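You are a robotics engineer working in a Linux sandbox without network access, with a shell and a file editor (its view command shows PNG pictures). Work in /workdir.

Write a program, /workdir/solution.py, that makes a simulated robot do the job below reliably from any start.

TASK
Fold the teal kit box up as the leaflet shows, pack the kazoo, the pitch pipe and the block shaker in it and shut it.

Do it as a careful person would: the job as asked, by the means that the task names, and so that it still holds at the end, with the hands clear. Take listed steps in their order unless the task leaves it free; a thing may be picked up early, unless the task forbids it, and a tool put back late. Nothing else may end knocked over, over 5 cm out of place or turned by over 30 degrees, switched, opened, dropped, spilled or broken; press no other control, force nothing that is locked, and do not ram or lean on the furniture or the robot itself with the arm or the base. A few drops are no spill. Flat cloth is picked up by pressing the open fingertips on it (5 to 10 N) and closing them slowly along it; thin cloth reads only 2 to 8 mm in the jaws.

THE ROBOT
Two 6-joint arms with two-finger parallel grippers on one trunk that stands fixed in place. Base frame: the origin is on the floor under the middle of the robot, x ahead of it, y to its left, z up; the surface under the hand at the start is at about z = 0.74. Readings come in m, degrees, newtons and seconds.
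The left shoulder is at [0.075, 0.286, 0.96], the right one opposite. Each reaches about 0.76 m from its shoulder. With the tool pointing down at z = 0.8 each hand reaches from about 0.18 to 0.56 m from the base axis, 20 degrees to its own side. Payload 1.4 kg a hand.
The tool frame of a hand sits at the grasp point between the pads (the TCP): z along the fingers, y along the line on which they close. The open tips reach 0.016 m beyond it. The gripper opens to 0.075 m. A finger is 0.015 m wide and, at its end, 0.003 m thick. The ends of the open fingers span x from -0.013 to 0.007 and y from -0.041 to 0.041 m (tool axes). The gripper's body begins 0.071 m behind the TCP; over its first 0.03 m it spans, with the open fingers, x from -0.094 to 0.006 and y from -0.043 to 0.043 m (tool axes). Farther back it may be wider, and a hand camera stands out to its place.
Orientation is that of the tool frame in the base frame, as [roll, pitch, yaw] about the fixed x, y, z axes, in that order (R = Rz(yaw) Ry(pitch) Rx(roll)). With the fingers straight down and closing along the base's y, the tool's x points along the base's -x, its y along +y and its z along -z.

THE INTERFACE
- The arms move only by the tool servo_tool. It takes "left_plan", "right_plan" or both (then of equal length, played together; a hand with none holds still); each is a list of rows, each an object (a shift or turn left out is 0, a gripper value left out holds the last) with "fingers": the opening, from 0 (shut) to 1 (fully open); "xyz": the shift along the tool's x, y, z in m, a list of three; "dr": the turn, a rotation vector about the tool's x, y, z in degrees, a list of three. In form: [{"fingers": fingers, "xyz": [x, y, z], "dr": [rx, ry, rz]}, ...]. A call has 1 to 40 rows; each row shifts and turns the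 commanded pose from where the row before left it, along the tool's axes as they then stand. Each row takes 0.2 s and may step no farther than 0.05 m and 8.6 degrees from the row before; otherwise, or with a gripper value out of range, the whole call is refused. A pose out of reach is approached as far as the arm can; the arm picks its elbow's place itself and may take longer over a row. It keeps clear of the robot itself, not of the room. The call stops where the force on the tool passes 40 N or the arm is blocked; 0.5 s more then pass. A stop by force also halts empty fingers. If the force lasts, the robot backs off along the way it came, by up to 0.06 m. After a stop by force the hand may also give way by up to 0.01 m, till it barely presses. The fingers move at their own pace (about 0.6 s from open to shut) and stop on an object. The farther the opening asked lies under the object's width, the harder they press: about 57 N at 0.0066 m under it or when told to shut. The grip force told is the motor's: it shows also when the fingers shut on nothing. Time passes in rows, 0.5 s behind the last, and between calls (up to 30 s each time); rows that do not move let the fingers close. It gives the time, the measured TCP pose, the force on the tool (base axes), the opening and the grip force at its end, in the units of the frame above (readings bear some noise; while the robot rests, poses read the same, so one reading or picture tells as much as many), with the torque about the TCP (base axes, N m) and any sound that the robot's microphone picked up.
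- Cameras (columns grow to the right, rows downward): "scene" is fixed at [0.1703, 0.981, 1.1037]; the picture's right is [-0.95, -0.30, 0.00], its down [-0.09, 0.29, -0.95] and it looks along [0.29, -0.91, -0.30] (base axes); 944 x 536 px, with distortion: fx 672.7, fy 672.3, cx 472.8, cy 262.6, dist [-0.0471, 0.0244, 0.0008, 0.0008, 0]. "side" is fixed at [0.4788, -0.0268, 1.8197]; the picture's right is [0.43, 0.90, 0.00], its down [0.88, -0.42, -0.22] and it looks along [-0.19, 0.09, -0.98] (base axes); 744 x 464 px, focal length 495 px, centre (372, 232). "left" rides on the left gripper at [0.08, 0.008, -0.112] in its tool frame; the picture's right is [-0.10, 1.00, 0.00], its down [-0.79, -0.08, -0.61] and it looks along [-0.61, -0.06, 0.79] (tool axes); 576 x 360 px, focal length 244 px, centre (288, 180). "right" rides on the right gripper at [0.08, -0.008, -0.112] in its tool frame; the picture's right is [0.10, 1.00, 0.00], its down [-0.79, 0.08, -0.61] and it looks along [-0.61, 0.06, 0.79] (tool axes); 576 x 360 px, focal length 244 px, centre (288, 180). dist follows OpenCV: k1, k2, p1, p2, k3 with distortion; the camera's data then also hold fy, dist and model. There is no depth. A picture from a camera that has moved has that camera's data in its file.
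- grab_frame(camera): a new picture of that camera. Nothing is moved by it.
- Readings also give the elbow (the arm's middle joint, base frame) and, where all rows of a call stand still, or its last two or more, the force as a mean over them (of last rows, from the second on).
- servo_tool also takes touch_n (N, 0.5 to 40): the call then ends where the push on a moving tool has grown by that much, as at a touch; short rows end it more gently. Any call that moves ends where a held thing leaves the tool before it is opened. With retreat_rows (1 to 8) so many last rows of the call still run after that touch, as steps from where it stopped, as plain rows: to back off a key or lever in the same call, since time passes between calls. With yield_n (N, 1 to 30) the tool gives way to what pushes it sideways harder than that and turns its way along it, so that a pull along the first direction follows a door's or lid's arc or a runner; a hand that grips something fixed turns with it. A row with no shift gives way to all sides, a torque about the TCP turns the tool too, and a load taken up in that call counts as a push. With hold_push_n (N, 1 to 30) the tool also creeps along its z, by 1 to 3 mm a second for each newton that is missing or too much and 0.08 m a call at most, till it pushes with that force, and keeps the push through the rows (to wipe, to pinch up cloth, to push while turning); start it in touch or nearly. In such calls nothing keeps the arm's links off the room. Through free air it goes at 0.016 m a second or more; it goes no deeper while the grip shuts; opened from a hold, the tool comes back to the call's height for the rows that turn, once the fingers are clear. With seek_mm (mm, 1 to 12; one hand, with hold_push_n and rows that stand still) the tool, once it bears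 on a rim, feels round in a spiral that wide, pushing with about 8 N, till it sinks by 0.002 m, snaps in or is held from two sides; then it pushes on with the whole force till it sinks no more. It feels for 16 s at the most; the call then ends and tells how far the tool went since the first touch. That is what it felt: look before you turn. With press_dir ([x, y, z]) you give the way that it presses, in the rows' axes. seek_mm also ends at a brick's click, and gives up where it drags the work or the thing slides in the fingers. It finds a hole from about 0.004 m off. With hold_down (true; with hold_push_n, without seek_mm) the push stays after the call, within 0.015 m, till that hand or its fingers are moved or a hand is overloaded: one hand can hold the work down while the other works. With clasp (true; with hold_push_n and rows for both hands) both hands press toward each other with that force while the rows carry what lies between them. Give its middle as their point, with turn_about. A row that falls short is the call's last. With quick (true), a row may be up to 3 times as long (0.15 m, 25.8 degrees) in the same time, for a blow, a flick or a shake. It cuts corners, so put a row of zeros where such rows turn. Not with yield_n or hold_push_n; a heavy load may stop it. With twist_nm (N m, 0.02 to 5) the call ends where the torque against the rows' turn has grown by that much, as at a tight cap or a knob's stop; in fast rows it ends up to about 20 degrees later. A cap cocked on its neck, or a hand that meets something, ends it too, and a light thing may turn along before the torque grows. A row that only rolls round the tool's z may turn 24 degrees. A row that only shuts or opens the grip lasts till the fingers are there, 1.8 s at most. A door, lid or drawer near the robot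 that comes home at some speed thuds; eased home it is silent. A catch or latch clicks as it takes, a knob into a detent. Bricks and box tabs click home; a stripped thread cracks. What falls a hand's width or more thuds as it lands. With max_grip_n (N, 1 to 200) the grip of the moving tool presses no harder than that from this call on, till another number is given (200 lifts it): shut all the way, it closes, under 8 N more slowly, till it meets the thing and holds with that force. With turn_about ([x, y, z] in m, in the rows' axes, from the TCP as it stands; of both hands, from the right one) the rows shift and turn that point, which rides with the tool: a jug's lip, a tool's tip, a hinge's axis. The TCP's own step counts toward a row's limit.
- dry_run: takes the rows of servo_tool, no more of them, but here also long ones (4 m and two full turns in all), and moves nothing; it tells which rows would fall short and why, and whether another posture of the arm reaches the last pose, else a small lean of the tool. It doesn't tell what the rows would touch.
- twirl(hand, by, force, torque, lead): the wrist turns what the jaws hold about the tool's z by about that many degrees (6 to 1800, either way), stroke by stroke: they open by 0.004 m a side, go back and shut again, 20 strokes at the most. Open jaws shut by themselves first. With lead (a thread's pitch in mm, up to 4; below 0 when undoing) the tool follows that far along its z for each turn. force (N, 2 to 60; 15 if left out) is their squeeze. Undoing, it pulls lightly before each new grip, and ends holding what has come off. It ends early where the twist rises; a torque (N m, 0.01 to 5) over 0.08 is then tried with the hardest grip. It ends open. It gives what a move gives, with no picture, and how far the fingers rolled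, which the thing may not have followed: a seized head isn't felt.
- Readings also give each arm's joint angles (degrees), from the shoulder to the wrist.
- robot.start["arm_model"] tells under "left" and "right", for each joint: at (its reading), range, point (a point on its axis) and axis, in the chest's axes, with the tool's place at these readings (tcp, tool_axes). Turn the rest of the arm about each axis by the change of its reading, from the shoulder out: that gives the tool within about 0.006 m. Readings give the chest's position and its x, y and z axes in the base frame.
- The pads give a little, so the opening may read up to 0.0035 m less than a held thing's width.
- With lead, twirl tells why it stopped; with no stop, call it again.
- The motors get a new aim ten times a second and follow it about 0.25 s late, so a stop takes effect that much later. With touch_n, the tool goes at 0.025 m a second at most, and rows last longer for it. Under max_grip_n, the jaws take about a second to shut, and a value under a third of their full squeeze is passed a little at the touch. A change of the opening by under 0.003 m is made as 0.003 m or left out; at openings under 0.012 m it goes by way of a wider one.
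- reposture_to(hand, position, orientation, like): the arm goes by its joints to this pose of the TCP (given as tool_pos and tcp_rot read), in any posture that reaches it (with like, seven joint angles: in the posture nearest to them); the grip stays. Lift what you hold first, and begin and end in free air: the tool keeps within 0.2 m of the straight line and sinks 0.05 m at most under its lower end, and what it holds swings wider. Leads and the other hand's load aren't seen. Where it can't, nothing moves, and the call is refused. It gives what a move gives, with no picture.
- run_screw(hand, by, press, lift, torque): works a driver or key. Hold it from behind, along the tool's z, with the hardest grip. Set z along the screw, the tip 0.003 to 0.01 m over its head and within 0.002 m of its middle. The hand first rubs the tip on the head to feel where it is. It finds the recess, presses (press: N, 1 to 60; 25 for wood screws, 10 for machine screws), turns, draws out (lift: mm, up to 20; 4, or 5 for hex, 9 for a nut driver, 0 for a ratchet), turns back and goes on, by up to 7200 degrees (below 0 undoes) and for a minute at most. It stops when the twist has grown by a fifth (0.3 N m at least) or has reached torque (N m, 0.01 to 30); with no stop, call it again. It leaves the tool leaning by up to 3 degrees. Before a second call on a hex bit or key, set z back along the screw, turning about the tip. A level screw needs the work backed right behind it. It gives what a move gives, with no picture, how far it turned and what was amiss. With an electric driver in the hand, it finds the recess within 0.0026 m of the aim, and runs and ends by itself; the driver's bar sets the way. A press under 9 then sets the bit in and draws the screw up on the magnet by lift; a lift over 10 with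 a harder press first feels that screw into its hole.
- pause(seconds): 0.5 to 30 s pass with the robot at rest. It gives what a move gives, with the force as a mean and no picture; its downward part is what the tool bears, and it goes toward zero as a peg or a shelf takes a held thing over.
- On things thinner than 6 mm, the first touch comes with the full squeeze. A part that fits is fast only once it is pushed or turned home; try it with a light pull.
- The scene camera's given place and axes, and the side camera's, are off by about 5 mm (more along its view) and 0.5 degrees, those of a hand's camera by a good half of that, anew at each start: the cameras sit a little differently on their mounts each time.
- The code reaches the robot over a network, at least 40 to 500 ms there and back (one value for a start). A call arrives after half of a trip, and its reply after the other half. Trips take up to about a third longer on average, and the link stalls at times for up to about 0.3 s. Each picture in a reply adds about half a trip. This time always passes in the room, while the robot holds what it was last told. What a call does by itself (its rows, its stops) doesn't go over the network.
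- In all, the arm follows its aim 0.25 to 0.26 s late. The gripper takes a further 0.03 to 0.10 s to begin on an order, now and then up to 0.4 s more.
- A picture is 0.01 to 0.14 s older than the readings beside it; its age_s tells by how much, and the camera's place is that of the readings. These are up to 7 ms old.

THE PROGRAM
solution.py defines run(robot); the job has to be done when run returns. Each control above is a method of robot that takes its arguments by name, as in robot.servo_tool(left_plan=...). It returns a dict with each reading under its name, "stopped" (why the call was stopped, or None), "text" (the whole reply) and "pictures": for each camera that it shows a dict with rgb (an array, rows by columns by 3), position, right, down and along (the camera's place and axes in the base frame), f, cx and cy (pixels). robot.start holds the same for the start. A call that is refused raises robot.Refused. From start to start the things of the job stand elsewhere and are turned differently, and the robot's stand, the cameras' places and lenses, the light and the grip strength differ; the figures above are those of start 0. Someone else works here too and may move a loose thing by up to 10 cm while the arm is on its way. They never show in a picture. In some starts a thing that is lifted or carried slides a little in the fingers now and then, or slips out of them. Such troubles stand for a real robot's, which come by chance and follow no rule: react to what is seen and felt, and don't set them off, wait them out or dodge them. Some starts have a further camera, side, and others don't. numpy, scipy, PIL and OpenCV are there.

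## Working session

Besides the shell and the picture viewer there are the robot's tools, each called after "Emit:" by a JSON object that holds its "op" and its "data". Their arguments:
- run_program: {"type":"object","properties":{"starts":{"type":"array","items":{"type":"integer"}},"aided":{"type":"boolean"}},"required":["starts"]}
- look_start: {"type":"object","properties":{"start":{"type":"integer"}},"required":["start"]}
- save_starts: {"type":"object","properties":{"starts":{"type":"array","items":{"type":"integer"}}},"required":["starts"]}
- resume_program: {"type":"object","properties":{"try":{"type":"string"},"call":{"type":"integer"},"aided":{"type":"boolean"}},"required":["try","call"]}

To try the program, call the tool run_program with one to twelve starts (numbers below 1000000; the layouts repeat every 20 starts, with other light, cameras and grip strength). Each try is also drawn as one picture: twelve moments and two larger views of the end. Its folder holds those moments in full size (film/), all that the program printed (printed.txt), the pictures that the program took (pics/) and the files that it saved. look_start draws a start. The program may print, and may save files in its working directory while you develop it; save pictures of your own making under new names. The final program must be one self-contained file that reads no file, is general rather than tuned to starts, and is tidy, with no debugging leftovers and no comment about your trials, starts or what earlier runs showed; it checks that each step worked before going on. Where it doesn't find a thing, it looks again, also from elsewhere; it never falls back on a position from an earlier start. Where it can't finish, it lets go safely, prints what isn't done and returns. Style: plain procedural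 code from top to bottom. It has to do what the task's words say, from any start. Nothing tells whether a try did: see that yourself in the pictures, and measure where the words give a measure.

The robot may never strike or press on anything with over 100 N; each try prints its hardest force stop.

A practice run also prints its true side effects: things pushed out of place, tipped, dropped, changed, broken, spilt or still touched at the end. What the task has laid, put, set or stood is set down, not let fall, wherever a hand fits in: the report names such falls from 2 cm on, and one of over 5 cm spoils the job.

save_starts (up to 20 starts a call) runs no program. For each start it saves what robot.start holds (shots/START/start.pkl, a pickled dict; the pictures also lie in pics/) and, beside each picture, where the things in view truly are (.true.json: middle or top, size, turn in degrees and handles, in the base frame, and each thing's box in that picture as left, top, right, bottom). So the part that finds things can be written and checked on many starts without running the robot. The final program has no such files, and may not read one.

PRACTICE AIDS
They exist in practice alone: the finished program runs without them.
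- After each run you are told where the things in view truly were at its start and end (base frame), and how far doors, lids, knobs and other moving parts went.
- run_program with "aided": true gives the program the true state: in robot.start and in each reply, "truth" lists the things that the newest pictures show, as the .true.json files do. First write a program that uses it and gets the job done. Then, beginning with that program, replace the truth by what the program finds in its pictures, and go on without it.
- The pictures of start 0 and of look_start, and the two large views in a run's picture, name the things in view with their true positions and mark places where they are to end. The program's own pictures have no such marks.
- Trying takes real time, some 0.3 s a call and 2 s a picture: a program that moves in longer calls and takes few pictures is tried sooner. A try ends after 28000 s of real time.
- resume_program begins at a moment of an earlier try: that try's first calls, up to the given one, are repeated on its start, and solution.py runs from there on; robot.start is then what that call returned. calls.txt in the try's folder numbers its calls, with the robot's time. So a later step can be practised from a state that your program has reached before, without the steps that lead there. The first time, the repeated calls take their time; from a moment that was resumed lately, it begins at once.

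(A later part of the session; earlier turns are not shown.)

```bash
cd /workdir && cat src/e_pack.py src/f_main.py src/z_dev.py
```

```text
# ---------------------------------------------------------------- packing and shutting

SEATS = {'pitch pipe': (24, -38), 'kazoo': (-38, 2), 'block shaker': (24, 34)}   # in the box, lengthwise along its y
CARRY = 62           # mm by which a carried instrument is lifted
SLANT = turn([0, -20, 0])   # of the carrying hand, which keeps its broad fingers clear of the box's back


def grip_on(name, place, height=0):
    """Place and orientation of the right hand's fingertips round an instrument, and the hand's yaw."""
    p = np.array([*place[:2], height + 3]) * MM + TABLE_Z * UP
    radial = np.degrees(np.arctan2(*outward('right', p)[1::-1]))
    off = (place[2] - radial + 90) % 180 - 90
    offs = (0, 45, 90, -45) if name == 'pitch pipe' else (off, off - 180 * np.sign(off))
    leans = sorted(product((0, 8, -8, 16, -16), range(-30, 41, 5)), key=lambda lean: 3 * abs(lean[0]) + abs(lean[1]))
    for (side, back), off in product(leans, offs):
        R = aim(radial + off) @ SLANT @ turn([0, back, 0]) @ turn([side, 0, 0])
        if reaches('right', p, R) and reaches('right', p + CARRY * MM * UP, R):
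            return p + abs(R[2, 1]) * (ITEMS[name][1] / 2 + 10) * MM * UP, R, radial + off
    raise Failed(f'the {name} is out of reach')


def awkward(name):
    """Whether an instrument lies too far or too near to be taken with about the slant that suits the box."""
    _, R, yaw = grip_on(name, S['items'][name])
    side, back, _ = turn_of((aim(yaw) @ SLANT).T @ R)
    return abs(side) > 4 or not -12 < back < 7


def floor_under(place):
    """Height (mm) of what an instrument at this place lies on: the box's floor, or the table."""
    origin, axes = box_frame()
    return CARD if (abs((place[:2] - origin[:2] / MM) @ axes[:2, :2]) < 83).all() else 0


def hover_over(name):
    """Bring the right hand over an instrument, and measure from there where it lies now."""
    for attempt, twist in enumerate((0, 0, 35, 0, 70, 0)):
        if S['items'].get(name) is None:
            survey([name], max(2, attempt + 1))
        place, S['items'][name] = S['items'][name], None
        if place is None:
            break
        p, R, yaw = grip_on(name, place)
        R = turn([0, 0, twist if yaw < 20 else -twist]) @ R
        above = p - 0.08 * R[:, 2]
        travel('right', (above, leant('right', [above], R), 75, NO_PUSH))
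        S['items'][name] = seen = spot_item(name, [grab('right')], place[:2], 150, 1.5)
        if seen is not None and np.linalg.norm((seen - place)[:2]) < 15 and abs((seen[2] - place[2] + 90) % 180 - 90) < 12:
            return
    raise Failed(f'the {name} is not to be found')


def take(name):
    """Pick up the instrument under the right hand; tell the fingertips' height (mm) over its base, orientation and yaw."""
    width, floor = ITEMS[name][1], floor_under(S['items'][name])
    p, R, yaw = grip_on(name, S['items'][name], floor)
    wide = min(75, width + 24)
    move(step=15, grip=200, right=[(p - back * MM * R[:, 2], R, wide, NO_PUSH) for back in (45, 32)])
    settle('right')
    move(step=6, right=[(p, R, wide, NO_PUSH)])
    if abs(close_on('right', 18) - width) > 7:
        raise Failed(f'the fingers missed the {name}')
    S['taken from'] = p, R
    move(step=10, right=[(p + CARRY * MM * UP, R, None, NO_PUSH)])
    return (p[2] - TABLE_Z) / MM - floor, R, yaw


def set_down(p, R):
    """Carry what the right hand holds to a place, lower it till it stands, and let go."""
    held = gap_of('right')
    over = np.r_[p[:2], S['hand']['right']['goal'][0][2]]
    move(step=18, right=[(over, R, None, NO_PUSH)])
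    settle('right')
    if gap_of('right') < held - 8:
        raise Failed('an instrument slipped from the fingers')
    move(step=8, right=[(p + 0.008 * UP, R, None, NO_PUSH)])
    move(step=3, rest=2, right=[(p - 0.0005 * UP, R, None, NO_PUSH)])
    S['taken from'] = None
    move(step=12, grip=200, right=[(p, R, held + 12, NO_PUSH)] * 3 + [(p - 0.04 * R[:, 2], R, None, NO_PUSH)])
    lift('right', 90)


def set_aside(name):
    """Move an instrument to a bare spot of the table that is in easy reach and out of the blank's way."""
    others = [place[:2] for other, place in S['items'].items() if other != name and place is not None]
    spots = [spot for spot in S['bare spots'] if all(np.linalg.norm(spot - other) > 95 for other in others)]
    if not spots:
        raise Failed(f'there is no room to set the {name} aside')
    hover_over(name)
    height, R, yaw = take(name)
    p = np.r_[spots[0], height] * MM + TABLE_Z * UP
    turns = sorted(range(-90, 91, 15), key=lambda degrees: abs(yaw + degrees - 10))
    for degrees in turns:
        if all(reaches('right', p + z * UP, turn([0, 0, degrees]) @ R) for z in (0, CARRY * MM)):
            set_down(p, turn([0, 0, degrees]) @ R)
            S['items'][name] = np.r_[spots[0], yaw + degrees]
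            return
    raise Failed(f'the {name} cannot be set aside')


def in_the_way(name):
    """Whether the blank would come near an instrument as it slides to where it is folded."""
    length, width, _ = ITEMS[name]
    place, first = S['items'][name], S['est'][BOX]
    ends = place[:2] + np.outer([-1, 0, 1], turn([0, 0, place[2]])[:2, 0]) * (length - width) / 2
    for share in np.linspace(0.2, 1, 9):
        x, y, yaw = first + share * (np.array([min(WORK_X, S['room'] - 152), FRONT_Y, 0]) - first)
        rim = RIM[:, :2] @ turn([0, 0, yaw])[:2, :2].T + (x, y)
        if np.linalg.norm(rim[:, None] - ends, axis=2).min() < width / 2 + 32 * share:
            return True
    return False


def make_room():
    """Set aside the instruments that lie in the way of the folding."""
    for name in sorted(ITEMS, key=lambda name: S['items'][name][0] if S['items'].get(name) is not None else 0):
        if S['items'].get(name) is not None and in_the_way(name):
            set_aside(name)
    park('right')


def look_into_box():
    """Measure the box's place from the right hand, and tell which instruments lie on its floor."""
    picture = look('right', at((0, -20, 130), aim(90) @ SLANT))
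    origin, axes = box_frame()
    packed = []
    for name in ITEMS:
        place = spot_item(name, [picture], origin[:2] / MM, 130, 1.5)
        if place is not None:
            S['items'][name] = place
            length, width, _ = ITEMS[name]
            ends = place[:2] + np.outer([-1, 1], turn([0, 0, place[2]])[:2, 0]) * (length - width) / 2
            if (abs((ends - origin[:2] / MM) @ axes[:2, :2] - [0, 4]) < np.array([79, 81]) - width / 2).all():
                packed.append(name)
    return packed


def pack():
    """Set the instruments down in the box, one after the other, till all three are seen in it."""
    park('left')
    for _ in range(7):
        packed = look_into_box()
        missing = [name for name in SEATS if name not in packed]
        if not missing:
            return
        name = missing[0]
        hover_over(name)
        if awkward(name):
            set_aside(name)
            hover_over(name)
        height, R, yaw = take(name)
        half_turned, R = (turn([0, 0, share * (90 - yaw)]) @ R for share in (0.5, 1))
        over = at((*SEATS[name], CARRY + height), R)
        move(step=18, right=[((S['hand']['right']['goal'][0] + over[0]) / 2, half_turned, None, NO_PUSH), over])
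        box_may_have_moved(3, 1)
        fit_box(grab('right'))
        p, R, *_ = at((*SEATS[name], CARD + height), R)
        set_down(p, R)
        S['items'][name] = np.r_[p[:2] / MM, S['est'][BOX][2] + 90]
    raise Failed(f"not in the box: {', '.join(missing)}")


def behind_lid(wall, lid, up, lean, clear=0):
    """The left hand's shut fingers against the lid's outside, so far up from its crease."""
    return at(on_panel('lid', (0, 131.6 + up, -3.5 - clear), {'back wall': wall, 'lid': lid}), aim(0, (lean, 0)), 0)


def astride_hinge(lid, gap=72, lean=None, push=(0, 0)):
    """The left hand with one finger on the lid and the other behind the upright back wall."""
    front = on_panel('lid', (0, 197 + (lid - 60) / 5, -1), {'back wall': 90, 'lid': lid})
    R = aim(0, (lid - 97 if lean is None else lean, 0))
    return at(front + R[:, 1] * (gap / 2 + 1.5), R, gap, (0, *push))


def before_flap(y, z, push=0):
    """The right hand's shut fingers, with the corner that faces the box at this place."""
    return at((0, y - 2.5, z - 1.5), aim(0, (30, 0)), 0, (0, push, 0))


def bring_lid_over():
    """Sweep the back wall upright and the lid two thirds down from behind, and keep them so with the left hand."""
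    wall, lid = angle('back wall'), angle('lid')
    if wall + lid < 135:
        hold_front_wall()
    travel('left', at((0, 310 + LID_Y - S['est'][BOX][1], 190), aim(0, (-25, 0)), 0))
    sweep = [(55, 5, 115, -48), (62, 10, 105, -45), (62, 12, 55, -45), (75, 22, 55, -40), (91, 35, 55, -35)]
    sweep, up = (sweep, 120) if lid < 20 else ([(85, min(lid, 50), 25, -40)], 25)
    move(step=15, left=[behind_lid(wall, lid, up, -45, 70), behind_lid(wall, lid, up, -50, 15)])
    move(step=6, left=[behind_lid(wall, lid, up, -50)] + [behind_lid(max(wall, b), *rest) for b, *rest in sweep]
         + [behind_lid(91, 50, 62, -30), behind_lid(91, 62, 62, -26)])
    move(step=2.5, left=[astride_hinge(60, gap, -24) for gap in np.linspace(4, 75, 16)])
    move(step=3, angle=2, left=[astride_hinge(60, 75)])
    if holds('right'):
        move(step=8, right=[at(xyz, aim(0, (40, 0)), 0) for xyz in ((0, -81, 48), (0, -95, 58), (0, -135, 90))])
    insist('left', [astride_hinge(66, push=(-1, -0.5))], step=2)
    S['angles'].update({'back wall': 90, 'lid': 65, 'lid flap': 49})


def press_lid(z, push):
    """Bring the right hand's fingertips down to this height over the lid's front edge; tell how high they stop."""
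    def pose(height, newtons=0):
        return at((0, -73, height), aim(0, (3, 0)), 14, (0, 0, -newtons))

    move(step=8, right=[pose(110)])
    insist('right', [pose(z), pose(z, push)], step=3, rest=1)
    return tip_in_box('right')[2]


def tuck_flap_in(z):
    """Lead the flap into the box with a fingertip, which clings to its face, and press the lid down to this height.

    The fingertip comes down along the lid's arc, bends the flap square and lowers it; while the flap's
    edge still stands on the front wall, it pushes the flap further in.
    """
    def on_flap(lid):
        return before_flap(*on_panel('lid flap', (0, 315, -1.5), {**S['angles'], 'lid': lid})[1:])

    way_out = [before_flap(-90, 57), before_flap(-125, 60), before_flap(-125, 110)]
    move(step=12, right=[before_flap(-135, 150), on_flap(48)])
    settle('right')
    move(step=5, right=[on_flap(lid) for lid in (54, 60, 65, 70)])
    move(step=2.5, rest=1, right=[before_flap(-66, 76, 2)], left=[astride_hinge(70, push=(-2, 0))])
    for y in (-65, -60, -55):
        move(step=3, rest=1, right=[before_flap(y, 54, 2)])
        insist('left', [astride_hinge(84, push=(-1.5, -1))], step=2, angle=2)
        move(step=5, right=way_out)
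        if press_lid(z, 3) < 68:
            wait(8)
            break
        lift('right', 110)
        insist('left', [astride_hinge(76, push=(-2.5, 0))], step=2, angle=2)
        move(step=8, right=way_out[::-1])
    lift('right', 120)
    insist('left', [astride_hinge(84, 75)], step=5)
    lift('left', 130)
    park('left')


def lid_angle():
    """Look at the box from the front, clear of a lid that has sprung up; tell by how many degrees the lid stands open."""
    wait(5)
    S['angles'].update({'back wall': 88, 'lid': 92, 'lid flap': 88})
    box_may_have_moved(8, 2)
    picture = look('right', at((-20, -130, 130), aim(30, (20, 0))))
    opening = 92 - best_angles(picture, *camera_in_box(picture), ['lid'])['lid']
    S['angles'].update({'back wall': 84, 'lid': 60} if opening < 40 else {'back wall': 45, 'lid': 55})
    return opening


def shut():
    """Shut the lid, and see that it stays shut.

    The lid is pressed flush only once it holds by itself, for that would flatten a flap that has stayed outside.
    """
    for z in (55, 55, 52, 48):
        if not S['loose']:
            park('right')
            box_may_have_moved(6, 1)
            look_over_box()
            park('left')
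            look('right', at((0, -110, 110), aim(0, (25, 0))))
            S['loose'] = 'back wall'
        elif lid_angle() < 8:
            press_lid(48, 7)
            wait(10)
            lift('right', 120)
            if lid_angle() < 3:
                park('right')
                return
        bring_lid_over()
        tuck_flap_in(z)
    raise Failed('the lid does not stay shut')


# ---------------------------------------------------------------- the job

# Views from which each hand learns its arm's offsets: shift from the box's middle (mm), and orientation.
VIEWS = {'left': [((-20, 60, 170), aim(0)), ((0, 100, 110), aim(-70)), ((0, 20, 100), aim(55))],
         'right': [((-10, -70, 170), aim(30)), ((0, -90, 100), aim(90, (15, 0))), ((-20, -100, 100), aim(0, (10, 10)))]}


def get_bearings():
    """Find the blank, learn from it where the hands truly are, and find the instruments and the free table."""
    pictures = [grab(camera) for camera in S['robot'].start['pictures']]
    park('right')
    for xy in ((330, 250), (330, 20), (450, 150), None):
        if find_box(pictures):
            break
        if xy is None:
            raise Failed('the box is not to be seen')
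        pictures.append(look_down_on('left', xy, 0, 230))
    middle = np.array([np.clip(S['est'][BOX][0], 320, 420), S['est'][BOX][1], 0])
    for hand, views in VIEWS.items():
        pictures = [look(hand, ((middle + shift) * MM + TABLE_Z * UP, R)) for shift, R in views]
        if hand == 'left':
            S['room'] = free_table_beyond(pictures)
            park('left')
    S['bare spots'] = bare_spots(survey(list(ITEMS)))


def let_go():
    """Put back what the right hand carries, open both hands and take them out of the way."""
    for hand in reversed(HANDS):
        try:
            if hand == 'right' and S['taken from'] and gap_of(hand) > 10:
                set_down(*S['taken from'])
            lift(hand, 120, min(75, gap_of(hand) + 20) if gap_of(hand) > 0.5 else None)
            park(hand)
        except Failed as why:
            print(f'The {hand} hand is not clear: {why}.')
    S['taken from'] = None
    box_may_have_moved(8, 3)


STEPS = [('find the box and the instruments', get_bearings),
         ('make room for the folding', make_room),
         ('fold the sides up', raise_sides),
         ('fold the front ears in', fold_front_ears),
         ('fold the back ears in', fold_back_ears),
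         ('crease the inner wall', crease_inner_wall),
         ('fold the front wall up', raise_front_wall),
         ('lock the inner wall', lock_front_wall),
         ("fold the lid's wings and flap up", raise_wings_and_flap),
         ('square the back ears', square_back_ears),
         ('fold the back wall up', raise_back_wall),
         ('pack the instruments', pack),
         ('shut the lid', shut)]


def run(robot):
    begin(robot)
    for number, (what, step) in enumerate(STEPS):
        for _ in range(4):
            try:
                step()
                break
            except Failed as why:
                print(f'Trying to {what}: {why}.')
                let_go()
        else:
            print('Not done: ' + '; '.join(what for what, _ in STEPS[number:]) + '.')
            return
    print('The box is folded, packed and shut.')


# ---------------------------------------------------------------- DEV ONLY
import pickle, os, re, builtins, sys, time as _time
from PIL import Image
np.set_printoptions(precision=1, suppress=True, linewidth=200)
TN = {'left side': 'near side', 'right side': 'far side', 'left front ear': 'near front ear', 'right front ear': 'far front ear',
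      'left back ear': 'near back ear', 'right back ear': 'far back ear', 'left lid wing': 'near wing', 'right lid wing': 'far wing'}
SHORT = {'near side': 'nS', 'far side': 'fS', 'near front ear': 'nFE', 'far front ear': 'fFE', 'near back ear': 'nBE', 'far back ear': 'fBE',
         'front wall': 'FW', 'wall top': 'WT', 'inner wall': 'IW', 'back wall': 'BW', 'lid': 'L', 'near wing': 'nW', 'far wing': 'fW', 'lid flap': 'LF'}
D = {'n': 0, 'truth': {}, 'calls': 0, 'fresh': set(), 'last': {}, 't0': _time.time(), 'notes': []}
def log(*a, f='log.txt'):
    with open(f, 'a') as h: builtins.print(*a, file=h)
def print(*a): log('!!', *a)
def true_angles(): return {n: t['now'] for n, t in D['truth'].items() if 'now' in t}
def true_box():
    b = D['truth'].get('teal kit box'); return np.array([b['centre'][0] * 1000, b['centre'][1] * 1000, b['yaw']]) if b else np.full(3, np.nan)
def true_item(n):
    b = D['truth'].get(n); return np.array([b['centre'][0] * 1000, b['centre'][1] * 1000, b['yaw'] % 180, b['centre'][2] * 1000 - 740, b['tilt']]) if b else np.full(5, np.nan)
def angs(a): return ' '.join(f'{SHORT[n]}{v:.0f}' for n, v in a.items() if abs(v) > 0.5)
class Spy:
    def __init__(s, robot): s.r = robot; s.start = robot.start; s.Refused = robot.Refused; s.see(robot.start)
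    def see(s, r):
        D['fresh'] = set()
        for t in r.get('truth') or []:
            n = t['name'].replace('teal kit box ', ''); D['truth'][TN.get(n, n)] = t; D['fresh'].add(TN.get(n, n))
    def __getattr__(s, k):
        def f(**kw):
            r = getattr(s.r, k)(**kw)
            if k == 'dry_run':
                D['dry'] = D.get('dry', 0) + 1; D['calls'] += D.get('drycount', 1)
                if 'short' in r['text']: log('   dry', sys._getframe(3).f_code.co_name, r['text'][:170], f='trace.txt')
                return r
            D['calls'] += 1; s.see(r)
            if k == 'grab_frame': return r
            if 'out of reach' in r['text'] or r['stopped']: log('   TEXT', ' / '.join(l for l in r['text'].splitlines() if 'reach' in l or 'stop' in l)[:330])
            fr, chain = sys._getframe(1), []
            while fr and fr.f_code.co_name != 'run':
                if fr.f_code.co_name not in ('send', 'play', 'move', 'w', 'wait', '<listcomp>', '_look', '_pinch', 'exp', 'go'): chain.append(f'{fr.f_code.co_name}:{fr.f_lineno}')
                fr = fr.f_back
            keep_, S['reply'] = S['reply'], r
            a = true_angles(); ch = {n: v for n, v in a.items() if abs(v - D['last'].get(n, 0)) > 0.7}; D['last'].update(ch)
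            hs = [h for h in HANDS if h + '_plan' in kw]
            log(D['calls'], f"{r['time']:.0f}s", '<'.join(chain[:2]), '|', ' '.join(f'{SHORT[n]}{v:.0f}' for n, v in ch.items()), '| B', true_box(),
                *[f"| {h[0]}{tip_in_box(h)} g{gap_of(h):.1f}/{r[h + '_grasp_force']:.0f} F{(np.array(r[h + '_force']) @ box_frame()[1]).round()}" for h in hs],
                *[l for l in r['text'].splitlines() if 'heard' in l], r['stopped'] or '', f='trace.txt')
            if D.get('pinch') and k == 'servo_tool':
                ph, crease = 'left', D['pinch']; inward = np.cross([*PANELS[crease][2], 0.0], UP); y = box_frame()[1].T @ tip_pose(ph)[1][:, 1]
                i = (tip_in_box(ph) - [*PANELS[crease][1], 0]) @ inward + abs(y @ inward) * gap_of(ph) / 2
                if r[ph + '_force'][2] > 8: D['notes'].append(f"i{i:.0f} g{gap_of(ph):.0f} F{r[ph + '_force'][2]:.0f} A{a.get(crease, 0):.0f}" + (f"+{a.get('wall top', 0):.0f}" if crease == 'inner wall' else ''))
            S['reply'] = keep_
            for l in r['text'].splitlines():
                if 'heard' in l: log('   SOUND', l)
            return r
        return f
def say(tag='', hands=()):
    log(f"[{D['calls']} {S['reply']['time']:.0f}s real {_time.time() - D['t0']:.0f}] {tag} |", angs(true_angles()), '| box', true_box(),
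        *[f"| {h[0]} {tip_in_box(h)} g{gap_of(h):.1f}" for h in hands])
def overlay(c, p, R, ang, s=1.0):
    im = cv2.resize(c['rgb'], None, fx=s, fy=s, interpolation=cv2.INTER_CUBIC)
    for n, (A, t) in panel_frames(ang).items():
        o = np.array(PANELS[n][3]) @ A[:, :2].T + t + np.sign((p - t) @ A[:, 2]) * CARD / 2 * A[:, 2]
        cv2.polylines(im, [np.clip(((project(c, p, R, o) + .5) * s - .5) * 8, -1e5, 1e5).astype(np.int32)], True, (255, 0, 0), 1, cv2.LINE_AA, 3)
    return im
def shot(cam, tag=''):
    c = S['robot'].grab_frame(camera=cam)['pictures'][cam]; im = c['rgb']
    if cam not in HANDS:
        o, B = box_frame(); ctr = o + B @ [0, D.get('focus', 0), 0.05]; uv = project(c, c['position'], camera_axes(c), ctr); w = 0.27 * c['f'] / np.linalg.norm(ctr - c['position'])
        im = np.array(Image.fromarray(im).resize((640, 400), Image.BICUBIC) if w > 400 else Image.fromarray(im).crop((int(uv[0] - w), int(uv[1] - w * .625), int(uv[0] + w), int(uv[1] + w * .625))).resize((640, 400), Image.BICUBIC))
    keep(im, tag)
def keep(im, tag):
    os.makedirs('v', exist_ok=True); Image.fromarray(im).save(f"v/{D['calls']:03d}_{tag.replace(' ', '_')}.png")
def state(): return {k: v for k, v in S.items() if k != 'robot'}
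def dump(name):
    pickle.dump(({**state(), 'reply': {k: v for k, v in S['reply'].items() if k != 'pictures'}}, D), open(f'st_{name}.pkl', 'wb'))
def restore(robot, path):
    s, d = pickle.load(open(path, 'rb')); S.update({'loose': None, **s}); D.update(d, t0=_time.time()); S['robot'] = Spy(robot)
def slim(p): return {**{k: v for k, v in p.items() if k not in ('usable', 'level', 'share', 'green', 'teal', 'rgb')}, 'png': cv2.imencode('.png', p['rgb'])[1]}
def save_case(kind, obj):
    os.makedirs('c', exist_ok=True); D['n'] += 1; pickle.dump(obj, open(f"c/{kind}_{D['calls']:03d}_{D['n']}.pkl", 'wb'))
_fit_box, _spot_item, _pinch, _begin, _free, _let_go = fit_box, spot_item, pinch, begin, free_table_beyond, let_go
def fit_box(picture, creases=()):
    before = pickle.loads(pickle.dumps({k: S[k] for k in ('est', 'cov', 'angles', 'arm', 'loose')})); S['fit'] = None
    ok = _fit_box(picture, creases); f = S['fit']; a = true_angles()
    save_case('fit', dict(S=before, picture=slim(picture), creases=list(creases), angles=a, box=true_box(), ok=ok))
    log(f"  {D['calls']} fit {picture['hand'][0]} {'ok' if ok else 'BAD'}", *([f'{f[3]}/{f[5]} d{f[6][:3].round()}', ' '.join(f'{SHORT[c]}{f[2][c]:.0f}/{a.get(c, np.nan):.0f}(n{n})' for c, n in zip(creases, f[7]))] if f else []),
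        'box', S['est'][BOX].round(), 'err', (S['est'][BOX] - true_box()).round())
    return ok
def spot_item(name, pictures, centre, half, step):
    r = _spot_item(name, pictures, centre, half, step); t = true_item(name)
    if name not in ITEMS: return r
    save_case('spot', dict(S={k: S[k] for k in ('est', 'cov', 'angles', 'arm')}, pictures=[slim(p) for p in pictures], name=name, args=(centre, half, step), true=t))
    if r is not None or not np.abs(t[:2] - centre).max() > half: log(f"  {D['calls']} spot {name[:5]} n{len(pictures)}", r, 'true', t)
    return r
def pinch(name, *a):
    D['pinch'] = name; D['notes'] = []
    try: _pinch(name, *a)
    finally: D['pinch'] = None; log('     pinch', SHORT[name], ' | '.join(D['notes']), f"bias {S['landing'].get(name, 0):.0f}")
def begin(robot): _begin(Spy(robot))
_lid_angle = lid_angle
def lid_angle():
    r = _lid_angle(); a = true_angles(); log(f"  {D['calls']} LID open {r:.0f} true {180 - a['lid'] - a['back wall']:.1f} LF{a['lid flap']:.0f}"); return r
def free_table_beyond(pictures):
    r = _free(pictures); l = D['truth'].get('leaflet')
    save_case('free', dict(S={k: S[k] for k in ('est', 'cov', 'angles', 'arm')}, pictures=[slim(p) for p in pictures], leaflet=l))
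    log(f'  room {r:.0f}', l and (l['centre'], l['size'], l['yaw'])); return r
def let_go():
    say('FAILED', HANDS); shot('scene', 'failed'); _let_go()
def _wrap(i, step):
    def w():
        step(); say(f'== {i} {step.__name__}'); dump(str(i))
        if i >= 7: shot('scene', step.__name__); dump(str(i))
        log(f"   resume {i} at {D['calls']}")
    return w
STEPS = [(what, _wrap(i, step)) for i, (what, step) in enumerate(STEPS)]
_run = run
def go(robot, first=0, last=99, path=None):
    global STEPS, begin
    STEPS = STEPS[first:last + 1]
    if path: begin = lambda robot: restore(robot, path)
    _run(robot)
def run(robot):
    import traceback
    try: exp(robot)
    except Exception as e:
        log('ERR', repr(e), [f'{f.name}:{f.line[:70]}' for f in traceback.extract_tb(e.__traceback__)[1:]][-4:])
        try: say('end'); shot('scene', 'err')
        except Exception: pass
def same_start(run, step): return f"/workdir/runs/{run:03d}_start{os.getcwd().split('start')[-1]}/st_{step}.pkl"
```

```bash
cd /workdir && cat src/b_vis.py; cat sm.sh t2.sh
```

```text
# ---------------------------------------------------------------- the box's shape

def both_halves(half):
    return half + [(-x, y) for x, y in half[::-1]]


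def mirrored(outline):
    return [(-x, y) for x, y in outline[::-1]]


CARD = 3.0
SIDE = [(81.5, -83.2), (126.6, -83.2), (126.6, 83.2), (81.5, 83.2)]
FRONT_EAR = [(84.5, -83.2), (84.5, -140.8), (114.5, -140.8), (125.6, -121), (125.6, -83.2)]
BACK_EAR = [(84.5, 83.2), (125.6, 83.2), (125.6, 114), (114.5, 134), (84.5, 134)]
WING = [(77, 136.5), (86, 139.5), (96, 147.5), (105, 160), (113.5, 178), (113.5, 274), (77, 288)]
# Each panel of the flat blank, in mm: the panel that it hangs on, a point and the axis of its crease, its outline.
PANELS = {
    'floor': (None, (0, 0), (0, 0), both_halves([(81.5, -86.5), (81.5, 86.5)])),
    'near side': ('floor', (-81.5, 0), (0, 1), mirrored(SIDE)),
    'far side': ('floor', (81.5, 0), (0, -1), SIDE),
    'near front ear': ('near side', (0, -83.2), (-1, 0), mirrored(FRONT_EAR)),
    'far front ear': ('far side', (0, -83.2), (-1, 0), FRONT_EAR),
    'near back ear': ('near side', (0, 83.2), (1, 0), mirrored(BACK_EAR)),
    'far back ear': ('far side', (0, 83.2), (1, 0), BACK_EAR),
    'front wall': ('floor', (0, -86.5), (-1, 0), both_halves([(83, -131.7), (83, -86.5)])),
    'wall top': ('front wall', (0, -131.7), (-1, 0), both_halves([(79, -138.4), (79, -131.7)])),
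    'inner wall': ('wall top', (0, -138.4), (-1, 0), both_halves(
        [(27.5, -180.8), (29.5, -183.4), (60.5, -183.4), (62.5, -180.8), (76.5, -180.8), (79, -138.4)])),
    'back wall': ('floor', (0, 86.5), (1, 0), both_halves([(81.5, 86.5), (81.5, 131.6)])),
    'lid': ('back wall', (0, 131.6), (1, 0), both_halves([(77, 131.6), (77, 295.2)])),
    'near wing': ('lid', (-77, 0), (0, 1), mirrored(WING)),
    'far wing': ('lid', (77, 0), (0, -1), WING),
    'lid flap': ('lid', (0, 295.2), (1, 0), both_halves([(72.5, 295.2), (60, 331.2)])),
}


def panel_frames(angles):
    """For each panel the rotation and shift that take it from the flat blank to its folded place."""
    frames = {}
    for name, (parent, point, axis, _) in PANELS.items():
        R0, t0 = frames.get(parent, (np.eye(3), np.array([0, 0, CARD / 2])))
        R, p = turn(np.array([*axis, 0]) * angles.get(name, 0)), np.array([*point, 0])
        frames[name] = R0 @ R, R0 @ (p - R @ p) + t0
    return frames


def on_panel(name, xyz, angles=None):
    """Where a point of the flat blank (z from the card's middle) stands in the box's frame."""
    R, t = panel_frames(S['angles'] if angles is None else angles)[name]
    return np.asarray(xyz, float) @ R.T + t


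def angle(*names):
    return sum(S['angles'].get(name, 0) for name in names)


def hangs_on(panel, crease):
    return panel is not None and (panel == crease or hangs_on(PANELS[panel][0], crease))


def rim_samples(spacing=4.0):
    """Points along every panel's outline, with the outline's direction and the panel's number."""
    points, ways, owners = [], [], []
    for number, panel in enumerate(PANELS.values()):
        outline = np.array(panel[3], float)
        for a, b in zip(outline, np.roll(outline, -1, 0)):
            n = int(np.linalg.norm(b - a) / spacing)
            for i in range(n):
                points.append([*(a + (b - a) * (i + 0.5) / n), 0])
                ways.append([*unit(b - a), 0])
                owners.append(number)
    return np.array(points), np.array(ways), np.array(owners)


def blank_raster():
    """The number of the panel at each quarter millimetre of the flat blank, and -1 beside it."""
    raster = np.full((2200, 1120), -1, np.int8)
    for number, panel in enumerate(PANELS.values()):
        cv2.fillPoly(raster, [np.round((panel[3] - RASTER_CORNER) * 64 - 8).astype(np.int32)], number, shift=4)
    return raster


RASTER_CORNER = np.array([-140, -200])
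RASTER = blank_raster()
RIM, RIM_WAY, RIM_OWNER = rim_samples()


def cast(p, rays, frames, names=PANELS, behind=None):
    """How far rays from p go till they meet these panels, and whether they meet a teal face or a cut edge."""
    def panel_at(xy):
        column, row = np.clip((xy - RASTER_CORNER) * 4, 0, np.array(RASTER.shape[::-1]) - 1).astype(int).T
        return RASTER[row, column]

    depth, teal = behind or (np.full(len(rays), 1e6), np.zeros(len(rays), bool))
    for number, name in enumerate(PANELS):
        if name in names:
            A, t = frames[name]
            start, ways = (p - t) @ A, rays @ A
            near, far = [(np.sign(start[2]) * face * CARD / 2 - start[2]) / (ways[:, 2] + 1e-12) for face in (1, -1)]
            first, last = [panel_at(start[:2] + s[:, None] * ways[:, :2]) for s in (near, far)]
            distance = np.where(first == number, near, far)
            hit = ((first == number) | (last == number)) & (distance > 0) & (distance < depth)
            depth, teal = np.where(hit, distance, depth), np.where(hit, first >= 0, teal)
    return depth, teal


# ---------------------------------------------------------------- pictures

def camera_axes(picture):
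    return Rotation.from_matrix(np.array([picture['right'], picture['down'], picture['along']]).T).as_matrix()


def project(picture, p, R, points):
    """Pixels of points for a camera at p with the axes R."""
    q = (points - p) @ R
    xy = q[..., :2] / np.maximum(q[..., 2:], 1e-6)
    if 'dist' in picture:
        k1, k2 = picture['dist'][:2]
        r2 = np.minimum((xy ** 2).sum(-1, keepdims=True), 1.5)
        xy = xy * (1 + k1 * r2 + k2 * r2 ** 2)
    return xy * [picture['f'], picture.get('fy', picture['f'])] + [picture['cx'] - 0.5, picture['cy'] - 0.5]


def sample(image, pixels):
    return map_coordinates(image, [pixels[..., 1], pixels[..., 0]], order=1, mode='nearest')


def rays_through(picture, R, pixels):
    """Directions, of depth 1, through pixels of a hand's camera."""
    xy = (pixels - [picture['cx'] - 0.5, picture['cy'] - 0.5]) / picture['f']
    return np.c_[xy, np.ones(len(xy))] @ R.T


def beside_gripper(picture, gap):
    """1 for the pixels of a hand's camera that its own gripper does not cover."""
    half = gap / 2
    finger = np.array([(7, half, 16), (7, half + 3, 16), (-13, half, 16), (7, half + 23, -47),
                       (7, half + 25, -70), (-60, half, -60)])
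    body = np.array([(x, y, z) for x in (-60, 7) for y in (-46, 46) for z in (-64, -90)])
    covered = np.zeros(picture['rgb'].shape[:2], np.uint8)
    for part in (finger, finger * [1, -1, 1], body):
        corners = project(picture, *camera_on_hand(picture, S['est']), part * MM)
        cv2.fillConvexPoly(covered, cv2.convexHull(corners.astype(np.int32)), 1)
    return 1 - cv2.dilate(covered, np.ones((13, 13), np.uint8)).astype(np.float32)


def prepared(picture, hand=None):
    """A picture with its colour layers; a hand's also with the joint readings and the camera's nominal mount."""
    picture = dict(picture, hand=hand, usable=np.ones(picture['rgb'].shape[:2], np.float32))
    if hand:
        p, R = read_pose(hand)
        picture.update(q=read_joints(hand), gap=gap_of(hand),
                       mount=(R.T @ (picture['position'] - p), R.T @ camera_axes(picture)))
        picture['usable'] = beside_gripper(picture, picture['gap'])
    r, g, b = cv2.GaussianBlur(picture['rgb'].astype(np.float32), (0, 0), 0.7).transpose(2, 0, 1)
    share = 2 * (np.minimum(g, b) - r) / (g + b + 30)
    picture.update(level=(g + b) / 2 - r, share=share, green=g,
                   teal=np.clip((share - 0.17) / 0.12, -1, 1) * np.clip(np.maximum(r, g) / 20, 0, 1) * picture['usable'])
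    return picture


def grab(camera):
    return prepared(S['robot'].grab_frame(camera=camera)['pictures'][camera], camera if camera in HANDS else None)


def camera_on_hand(picture, est):
    cal = est[CAL[picture['hand']]]
    return picture['mount'][0] + cal[6:9] * MM, turn(cal[9:12]) @ picture['mount'][1]


def camera_pose(picture, est=None):
    """True place (m) and axes of a camera in the base frame."""
    if not picture['hand']:
        return np.array(picture['position']), camera_axes(picture)
    est = S['est'] if est is None else est
    hand, q = picture['hand'], picture['q']
    p, R = forward(hand, q + offsets(hand, q, est))[:2]
    shift, axes = camera_on_hand(picture, est)
    return p + R @ shift, R @ axes


def camera_in_box(picture, est=None):
    p, R = camera_pose(picture, est)
    origin, axes = box_frame(est)
    return (p - origin) @ axes / MM, axes.T @ R


def slopes(function):
    """Jacobian of a function of the estimate."""
    value = function(S['est'])
    return np.array([(function(S['est'] + 0.01 * e) - value) / 0.01 for e in np.eye(len(S['est']))]).T


def find_tip(rgb, near, half=20, zoom=4):
    """Pixel of a fingertip's apex: the top of the grey finger against the coloured card."""
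    u, v = np.round(near).astype(int) - half
    patch = cv2.resize(rgb[v:v + 2 * half, u:u + 2 * half].astype(np.float32), None, fx=zoom, fy=zoom,
                       interpolation=cv2.INTER_CUBIC)
    colour = patch[..., 1:].mean(2) - patch[..., 0]
    card = np.median(colour[:6 * zoom])
    count, labels, stats, _ = cv2.connectedComponentsWithStats((colour < card / 2).astype(np.uint8))
    if card < 25 or count < 2:
        return None
    finger = 1 + np.argmax(stats[1:, 4] * (stats[1:, 1] + stats[1:, 3] == len(patch)))
    top = stats[finger, 1]
    columns = np.nonzero(labels[top:top + 2 * zoom] == finger)[1]
    if top < 3 or np.ptp(columns) > 8 * zoom:
        return None
    return np.array([u + (columns.mean() + 0.5) / zoom, v + top / zoom]) - 0.5


def learn_mount(picture):
    """Correct the camera's place on the hand by where the open fingertips show."""
    half = (picture['gap'] / 2 + 1.5) * MM
    apexes = np.array([[0.0065, -half, 0.015], [0.0065, half, 0.015]])

    def expected(est):
        return project(picture, *camera_on_hand(picture, est), apexes).ravel()

    seen = [find_tip(picture['rgb'], pixel) for pixel in expected(S['est']).reshape(2, 2)]
    if any(pixel is None for pixel in seen):
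        return False
    J, surprise = slopes(expected), np.ravel(seen) - expected(S['est'])
    spread = J @ S['cov'] @ J.T + 0.4 ** 2 * np.eye(4)
    if surprise @ np.linalg.solve(spread, surprise) > 25:
        return False
    gain = S['cov'] @ J.T @ np.linalg.inv(spread)
    S['est'] = S['est'] + gain @ surprise
    S['cov'] = S['cov'] - gain @ J @ S['cov']
    return True


def edge_matches(picture, p, R, angles, reach, ignore):
    """Points where the model's teal ends, their normals in the picture, and how far along these it truly ends.

    Also tells the panels of these points, and of all that were looked for.
    """
    frames = panel_frames(angles)
    A, t = (np.array(part)[RIM_OWNER] for part in zip(*frames.values()))
    facing = np.sign(((p - t) * A[:, :, 2]).sum(1, keepdims=True))
    middle, way = np.einsum('nij,nj->ni', A, RIM) + t, np.einsum('nij,nj->ni', A, RIM_WAY) * facing
    points = np.r_[middle + facing * A[:, :, 2] * CARD / 2, middle - facing * A[:, :, 2] * CARD / 2]
    owners, pixels = np.tile(RIM_OWNER, 2), project(picture, p, R, points)
    along = project(picture, p, R, points + 0.1 * np.r_[way, -way]) - pixels
    normals = np.c_[-along[:, 1], along[:, 0]] / (np.linalg.norm(along, axis=1, keepdims=True) + 1e-12)
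    distance = (points - p) @ R[:, 2]
    keep = (pixels > 3).all(1) & (pixels < np.array(picture['teal'].shape[::-1]) - 4).all(1) & (distance > 20)
    keep &= (sample(picture['usable'], pixels) > 0.9) & ~ignore[owners]
    points, owners, pixels, normals, distance = (part[keep] for part in (points, owners, pixels, normals, distance))
    (depth_in, teal_in), (depth_out, teal_out), (_, teal_far) = (
        cast(p, rays_through(picture, R, pixels + k * normals), frames) for k in (-1.2, 1.2, 7 if reach > 8 else 1.8))
    keep = teal_in & ~teal_out & ~teal_far & (np.minimum(abs(depth_in - distance), abs(depth_out - distance)) < 8)
    points, owners, pixels, normals = (part[keep] for part in (points, owners, pixels, normals))

    steps = np.arange(-reach - 3, reach + 3.01, 0.5)
    lines = pixels[:, None] + steps[None, :, None] * normals[:, None]
    level, share, green, usable = (sample(picture[layer], lines) for layer in ('level', 'share', 'green', 'usable'))
    drop = level[:, 4:-8] - level[:, 8:-4]
    beyond = share[:, 12:] if reach > 8 else np.minimum(share[:, 9:-3], share[:, 12:])
    card = (share > 0.25) | ((green < 14) & (reach <= 8))   # in deep shade the teal is black
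    score = drop / (green[:, :-12] + 40) * (card[:, :-12] & (beyond < 0.17) & (usable[:, 12:] > 0.5))
    score *= np.exp(-0.5 * (steps[6:-6] / reach) ** 2)
    rows, best = np.arange(len(score)), np.clip(score.argmax(1), 1, score.shape[1] - 2)
    a, b, c = drop[rows, best - 1], drop[rows, best], drop[rows, best + 1]
    shifts = steps[6:-6][best] + 0.5 * np.clip(0.5 * (a - c) / np.minimum(a - 2 * b + c, -1e-3), -1, 1)
    found = score[rows, best] > 0.08
    return points[found], normals[found], shifts[found], owners[found], owners


def best_angles(picture, p, R, creases):
    """The angles of these creases at which the model's teal covers the picture's best."""
    rows, columns = 2 * np.array(np.nonzero(picture['teal'][::2, ::2]))
    rays, evidence = rays_through(picture, R, np.c_[columns, rows]), picture['teal'][rows, columns]
    moving = [name for name in PANELS if any(hangs_on(name, crease) for crease in creases)]
    depth, teal = cast(p, rays, panel_frames(S['angles']), set(PANELS) - set(moving))

    def cover(degrees, every):
        frames = panel_frames({**S['angles'], **dict(zip(creases, degrees))})
        return evidence[::every] @ cast(p, rays[::every], frames, moving, (depth[::every], teal[::every]))[1]

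    step = 3 * len(creases)
    best = max(product(range(0, 115, step), repeat=len(creases)), key=lambda degrees: cover(degrees, len(creases) ** 2))
    return dict(zip(creases, max(product(*(a + np.arange(-2, 3) * step / 3 for a in best)), key=lambda degrees: cover(degrees, 1))))


def fit_box(picture, creases=()):
    """Fit the box's edges in a hand's picture; correct the estimate and these creases' angles, and tell if it fits."""
    p0, R0 = camera_in_box(picture)

    def view(est):
        p, R = camera_in_box(picture, est)
        return np.r_[p, turn_of(R @ R0.T)]

    H = slopes(view)
    view_cov = H @ S['cov'] @ H.T + np.diag(np.square([1.2, 1.2, 0.8, 0.2, 0.2, 0.2]))
    prior = np.eye(6 + len(creases)) / 6.0 ** 2
    prior[:6, :6] = np.linalg.inv(view_cov)
    moved_by = np.array([[hangs_on(name, crease) for name in PANELS] for crease in creases], bool).reshape(-1, len(PANELS))
    loose = np.array([hangs_on(name, S['loose']) for name in PANELS])
    x, start, unknown = np.zeros(len(prior)), dict(S['angles']), moved_by.any(0)
    for reach in (40, 30, 20, 12, 8, 5, 6, 4, 3, 3):
        p, R = p0 + x[:3], turn(x[3:6]) @ R0
        if reach == 6 and creases:
            start.update(best_angles(picture, p, R, creases))
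            unknown[:] = False
        angles = {**start, **{crease: start.get(crease, 0) + d for crease, d in zip(creases, x[6:])}}
        points, normals, shifts, owners, sought = edge_matches(picture, p, R, angles, reach, unknown | loose)
        if len(points) < 12:
            return False
        motions = [-np.tile(e, (len(points), 1)) for e in np.eye(3)]
        motions += [-np.radians(np.cross(e, points - p)) for e in np.eye(3)]
        for crease, moves in zip(creases, moved_by):
            A, t = panel_frames(angles)[crease]
            hinge, axis = (A[:, :2] @ part for part in PANELS[crease][1:3])
            motions.append(np.radians(np.cross(axis, points - hinge - t)) * moves[owners, None])
        pixels = project(picture, p, R, points)
        J = np.array([((project(picture, p, R, points + 0.01 * m) - pixels) * normals).sum(1) / 0.01 for m in motions]).T
        scale, change = max(0.7, reach / 4), np.zeros(len(x))
        for k in range(5):
            weights = (1 / (1 + ((shifts - J @ change) / scale) ** 2) ** 2 if k else np.full(len(J), 0.25)) / (2 * scale) ** 2
            information = J.T @ (J * weights[:, None]) + prior
            change = np.linalg.solve(information, J.T @ (weights * shifts) - prior @ x)
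        x += change
    good = abs(shifts - J @ change) < 1.3
    S['fit'] = (p0 + x[:3], turn(x[3:6]) @ R0, {**start, **{crease: start[crease] + d for crease, d in zip(creases, x[6:])}}, good.sum(), len(J), len(sought), x, [int((good & moves[owners]).sum()) for moves in moved_by])  # DEV
    if good.sum() < max(40, 0.4 * len(sought)) or any(moves[owners[good]].sum() < 0.3 * moves[sought].sum() - 3 for moves in moved_by):
        return False
    gain = S['cov'] @ H.T @ prior[:6, :6]
    S['est'] = S['est'] + gain @ x[:6]
    S['cov'] = S['cov'] - gain @ (view_cov - np.linalg.inv(information)[:6, :6]) @ gain.T
    S['angles'].update({crease: start[crease] + d for crease, d in zip(creases, x[6:])})
    return True


def box_may_have_moved(mm, degrees):
    S['cov'][BOX, BOX] += np.diag(np.square([mm, mm, degrees]))
#!/bin/bash
# sm.sh RUN : step summary
for d in runs/$1_*; do echo "# ${d#runs/}"; grep -E "^!!|ERR|== ${2:-[0-9]+} |FAILED|SOUND" $d/log.txt | sed -E 's/ real [0-9]*//; s/\| l \[.*//; s/\.( |\])/\1/g; s/  +/ /g' | cut -c1-${3:-170}; done
#!/bin/bash
# t2.sh DIR FROMCALL [TO]
./tr.sh runs/$1 | awk -v a=$2 -v b=${3:-9999} '$1>=a && $1<=b' | sed 's/stopped in row.*left the tool.*/SLIP/; s/ [0-9]*s / /' | cut -c1-140
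grep -E "ERR|TEXT.*reach" runs/$1/log.txt | cut -c1-260
```

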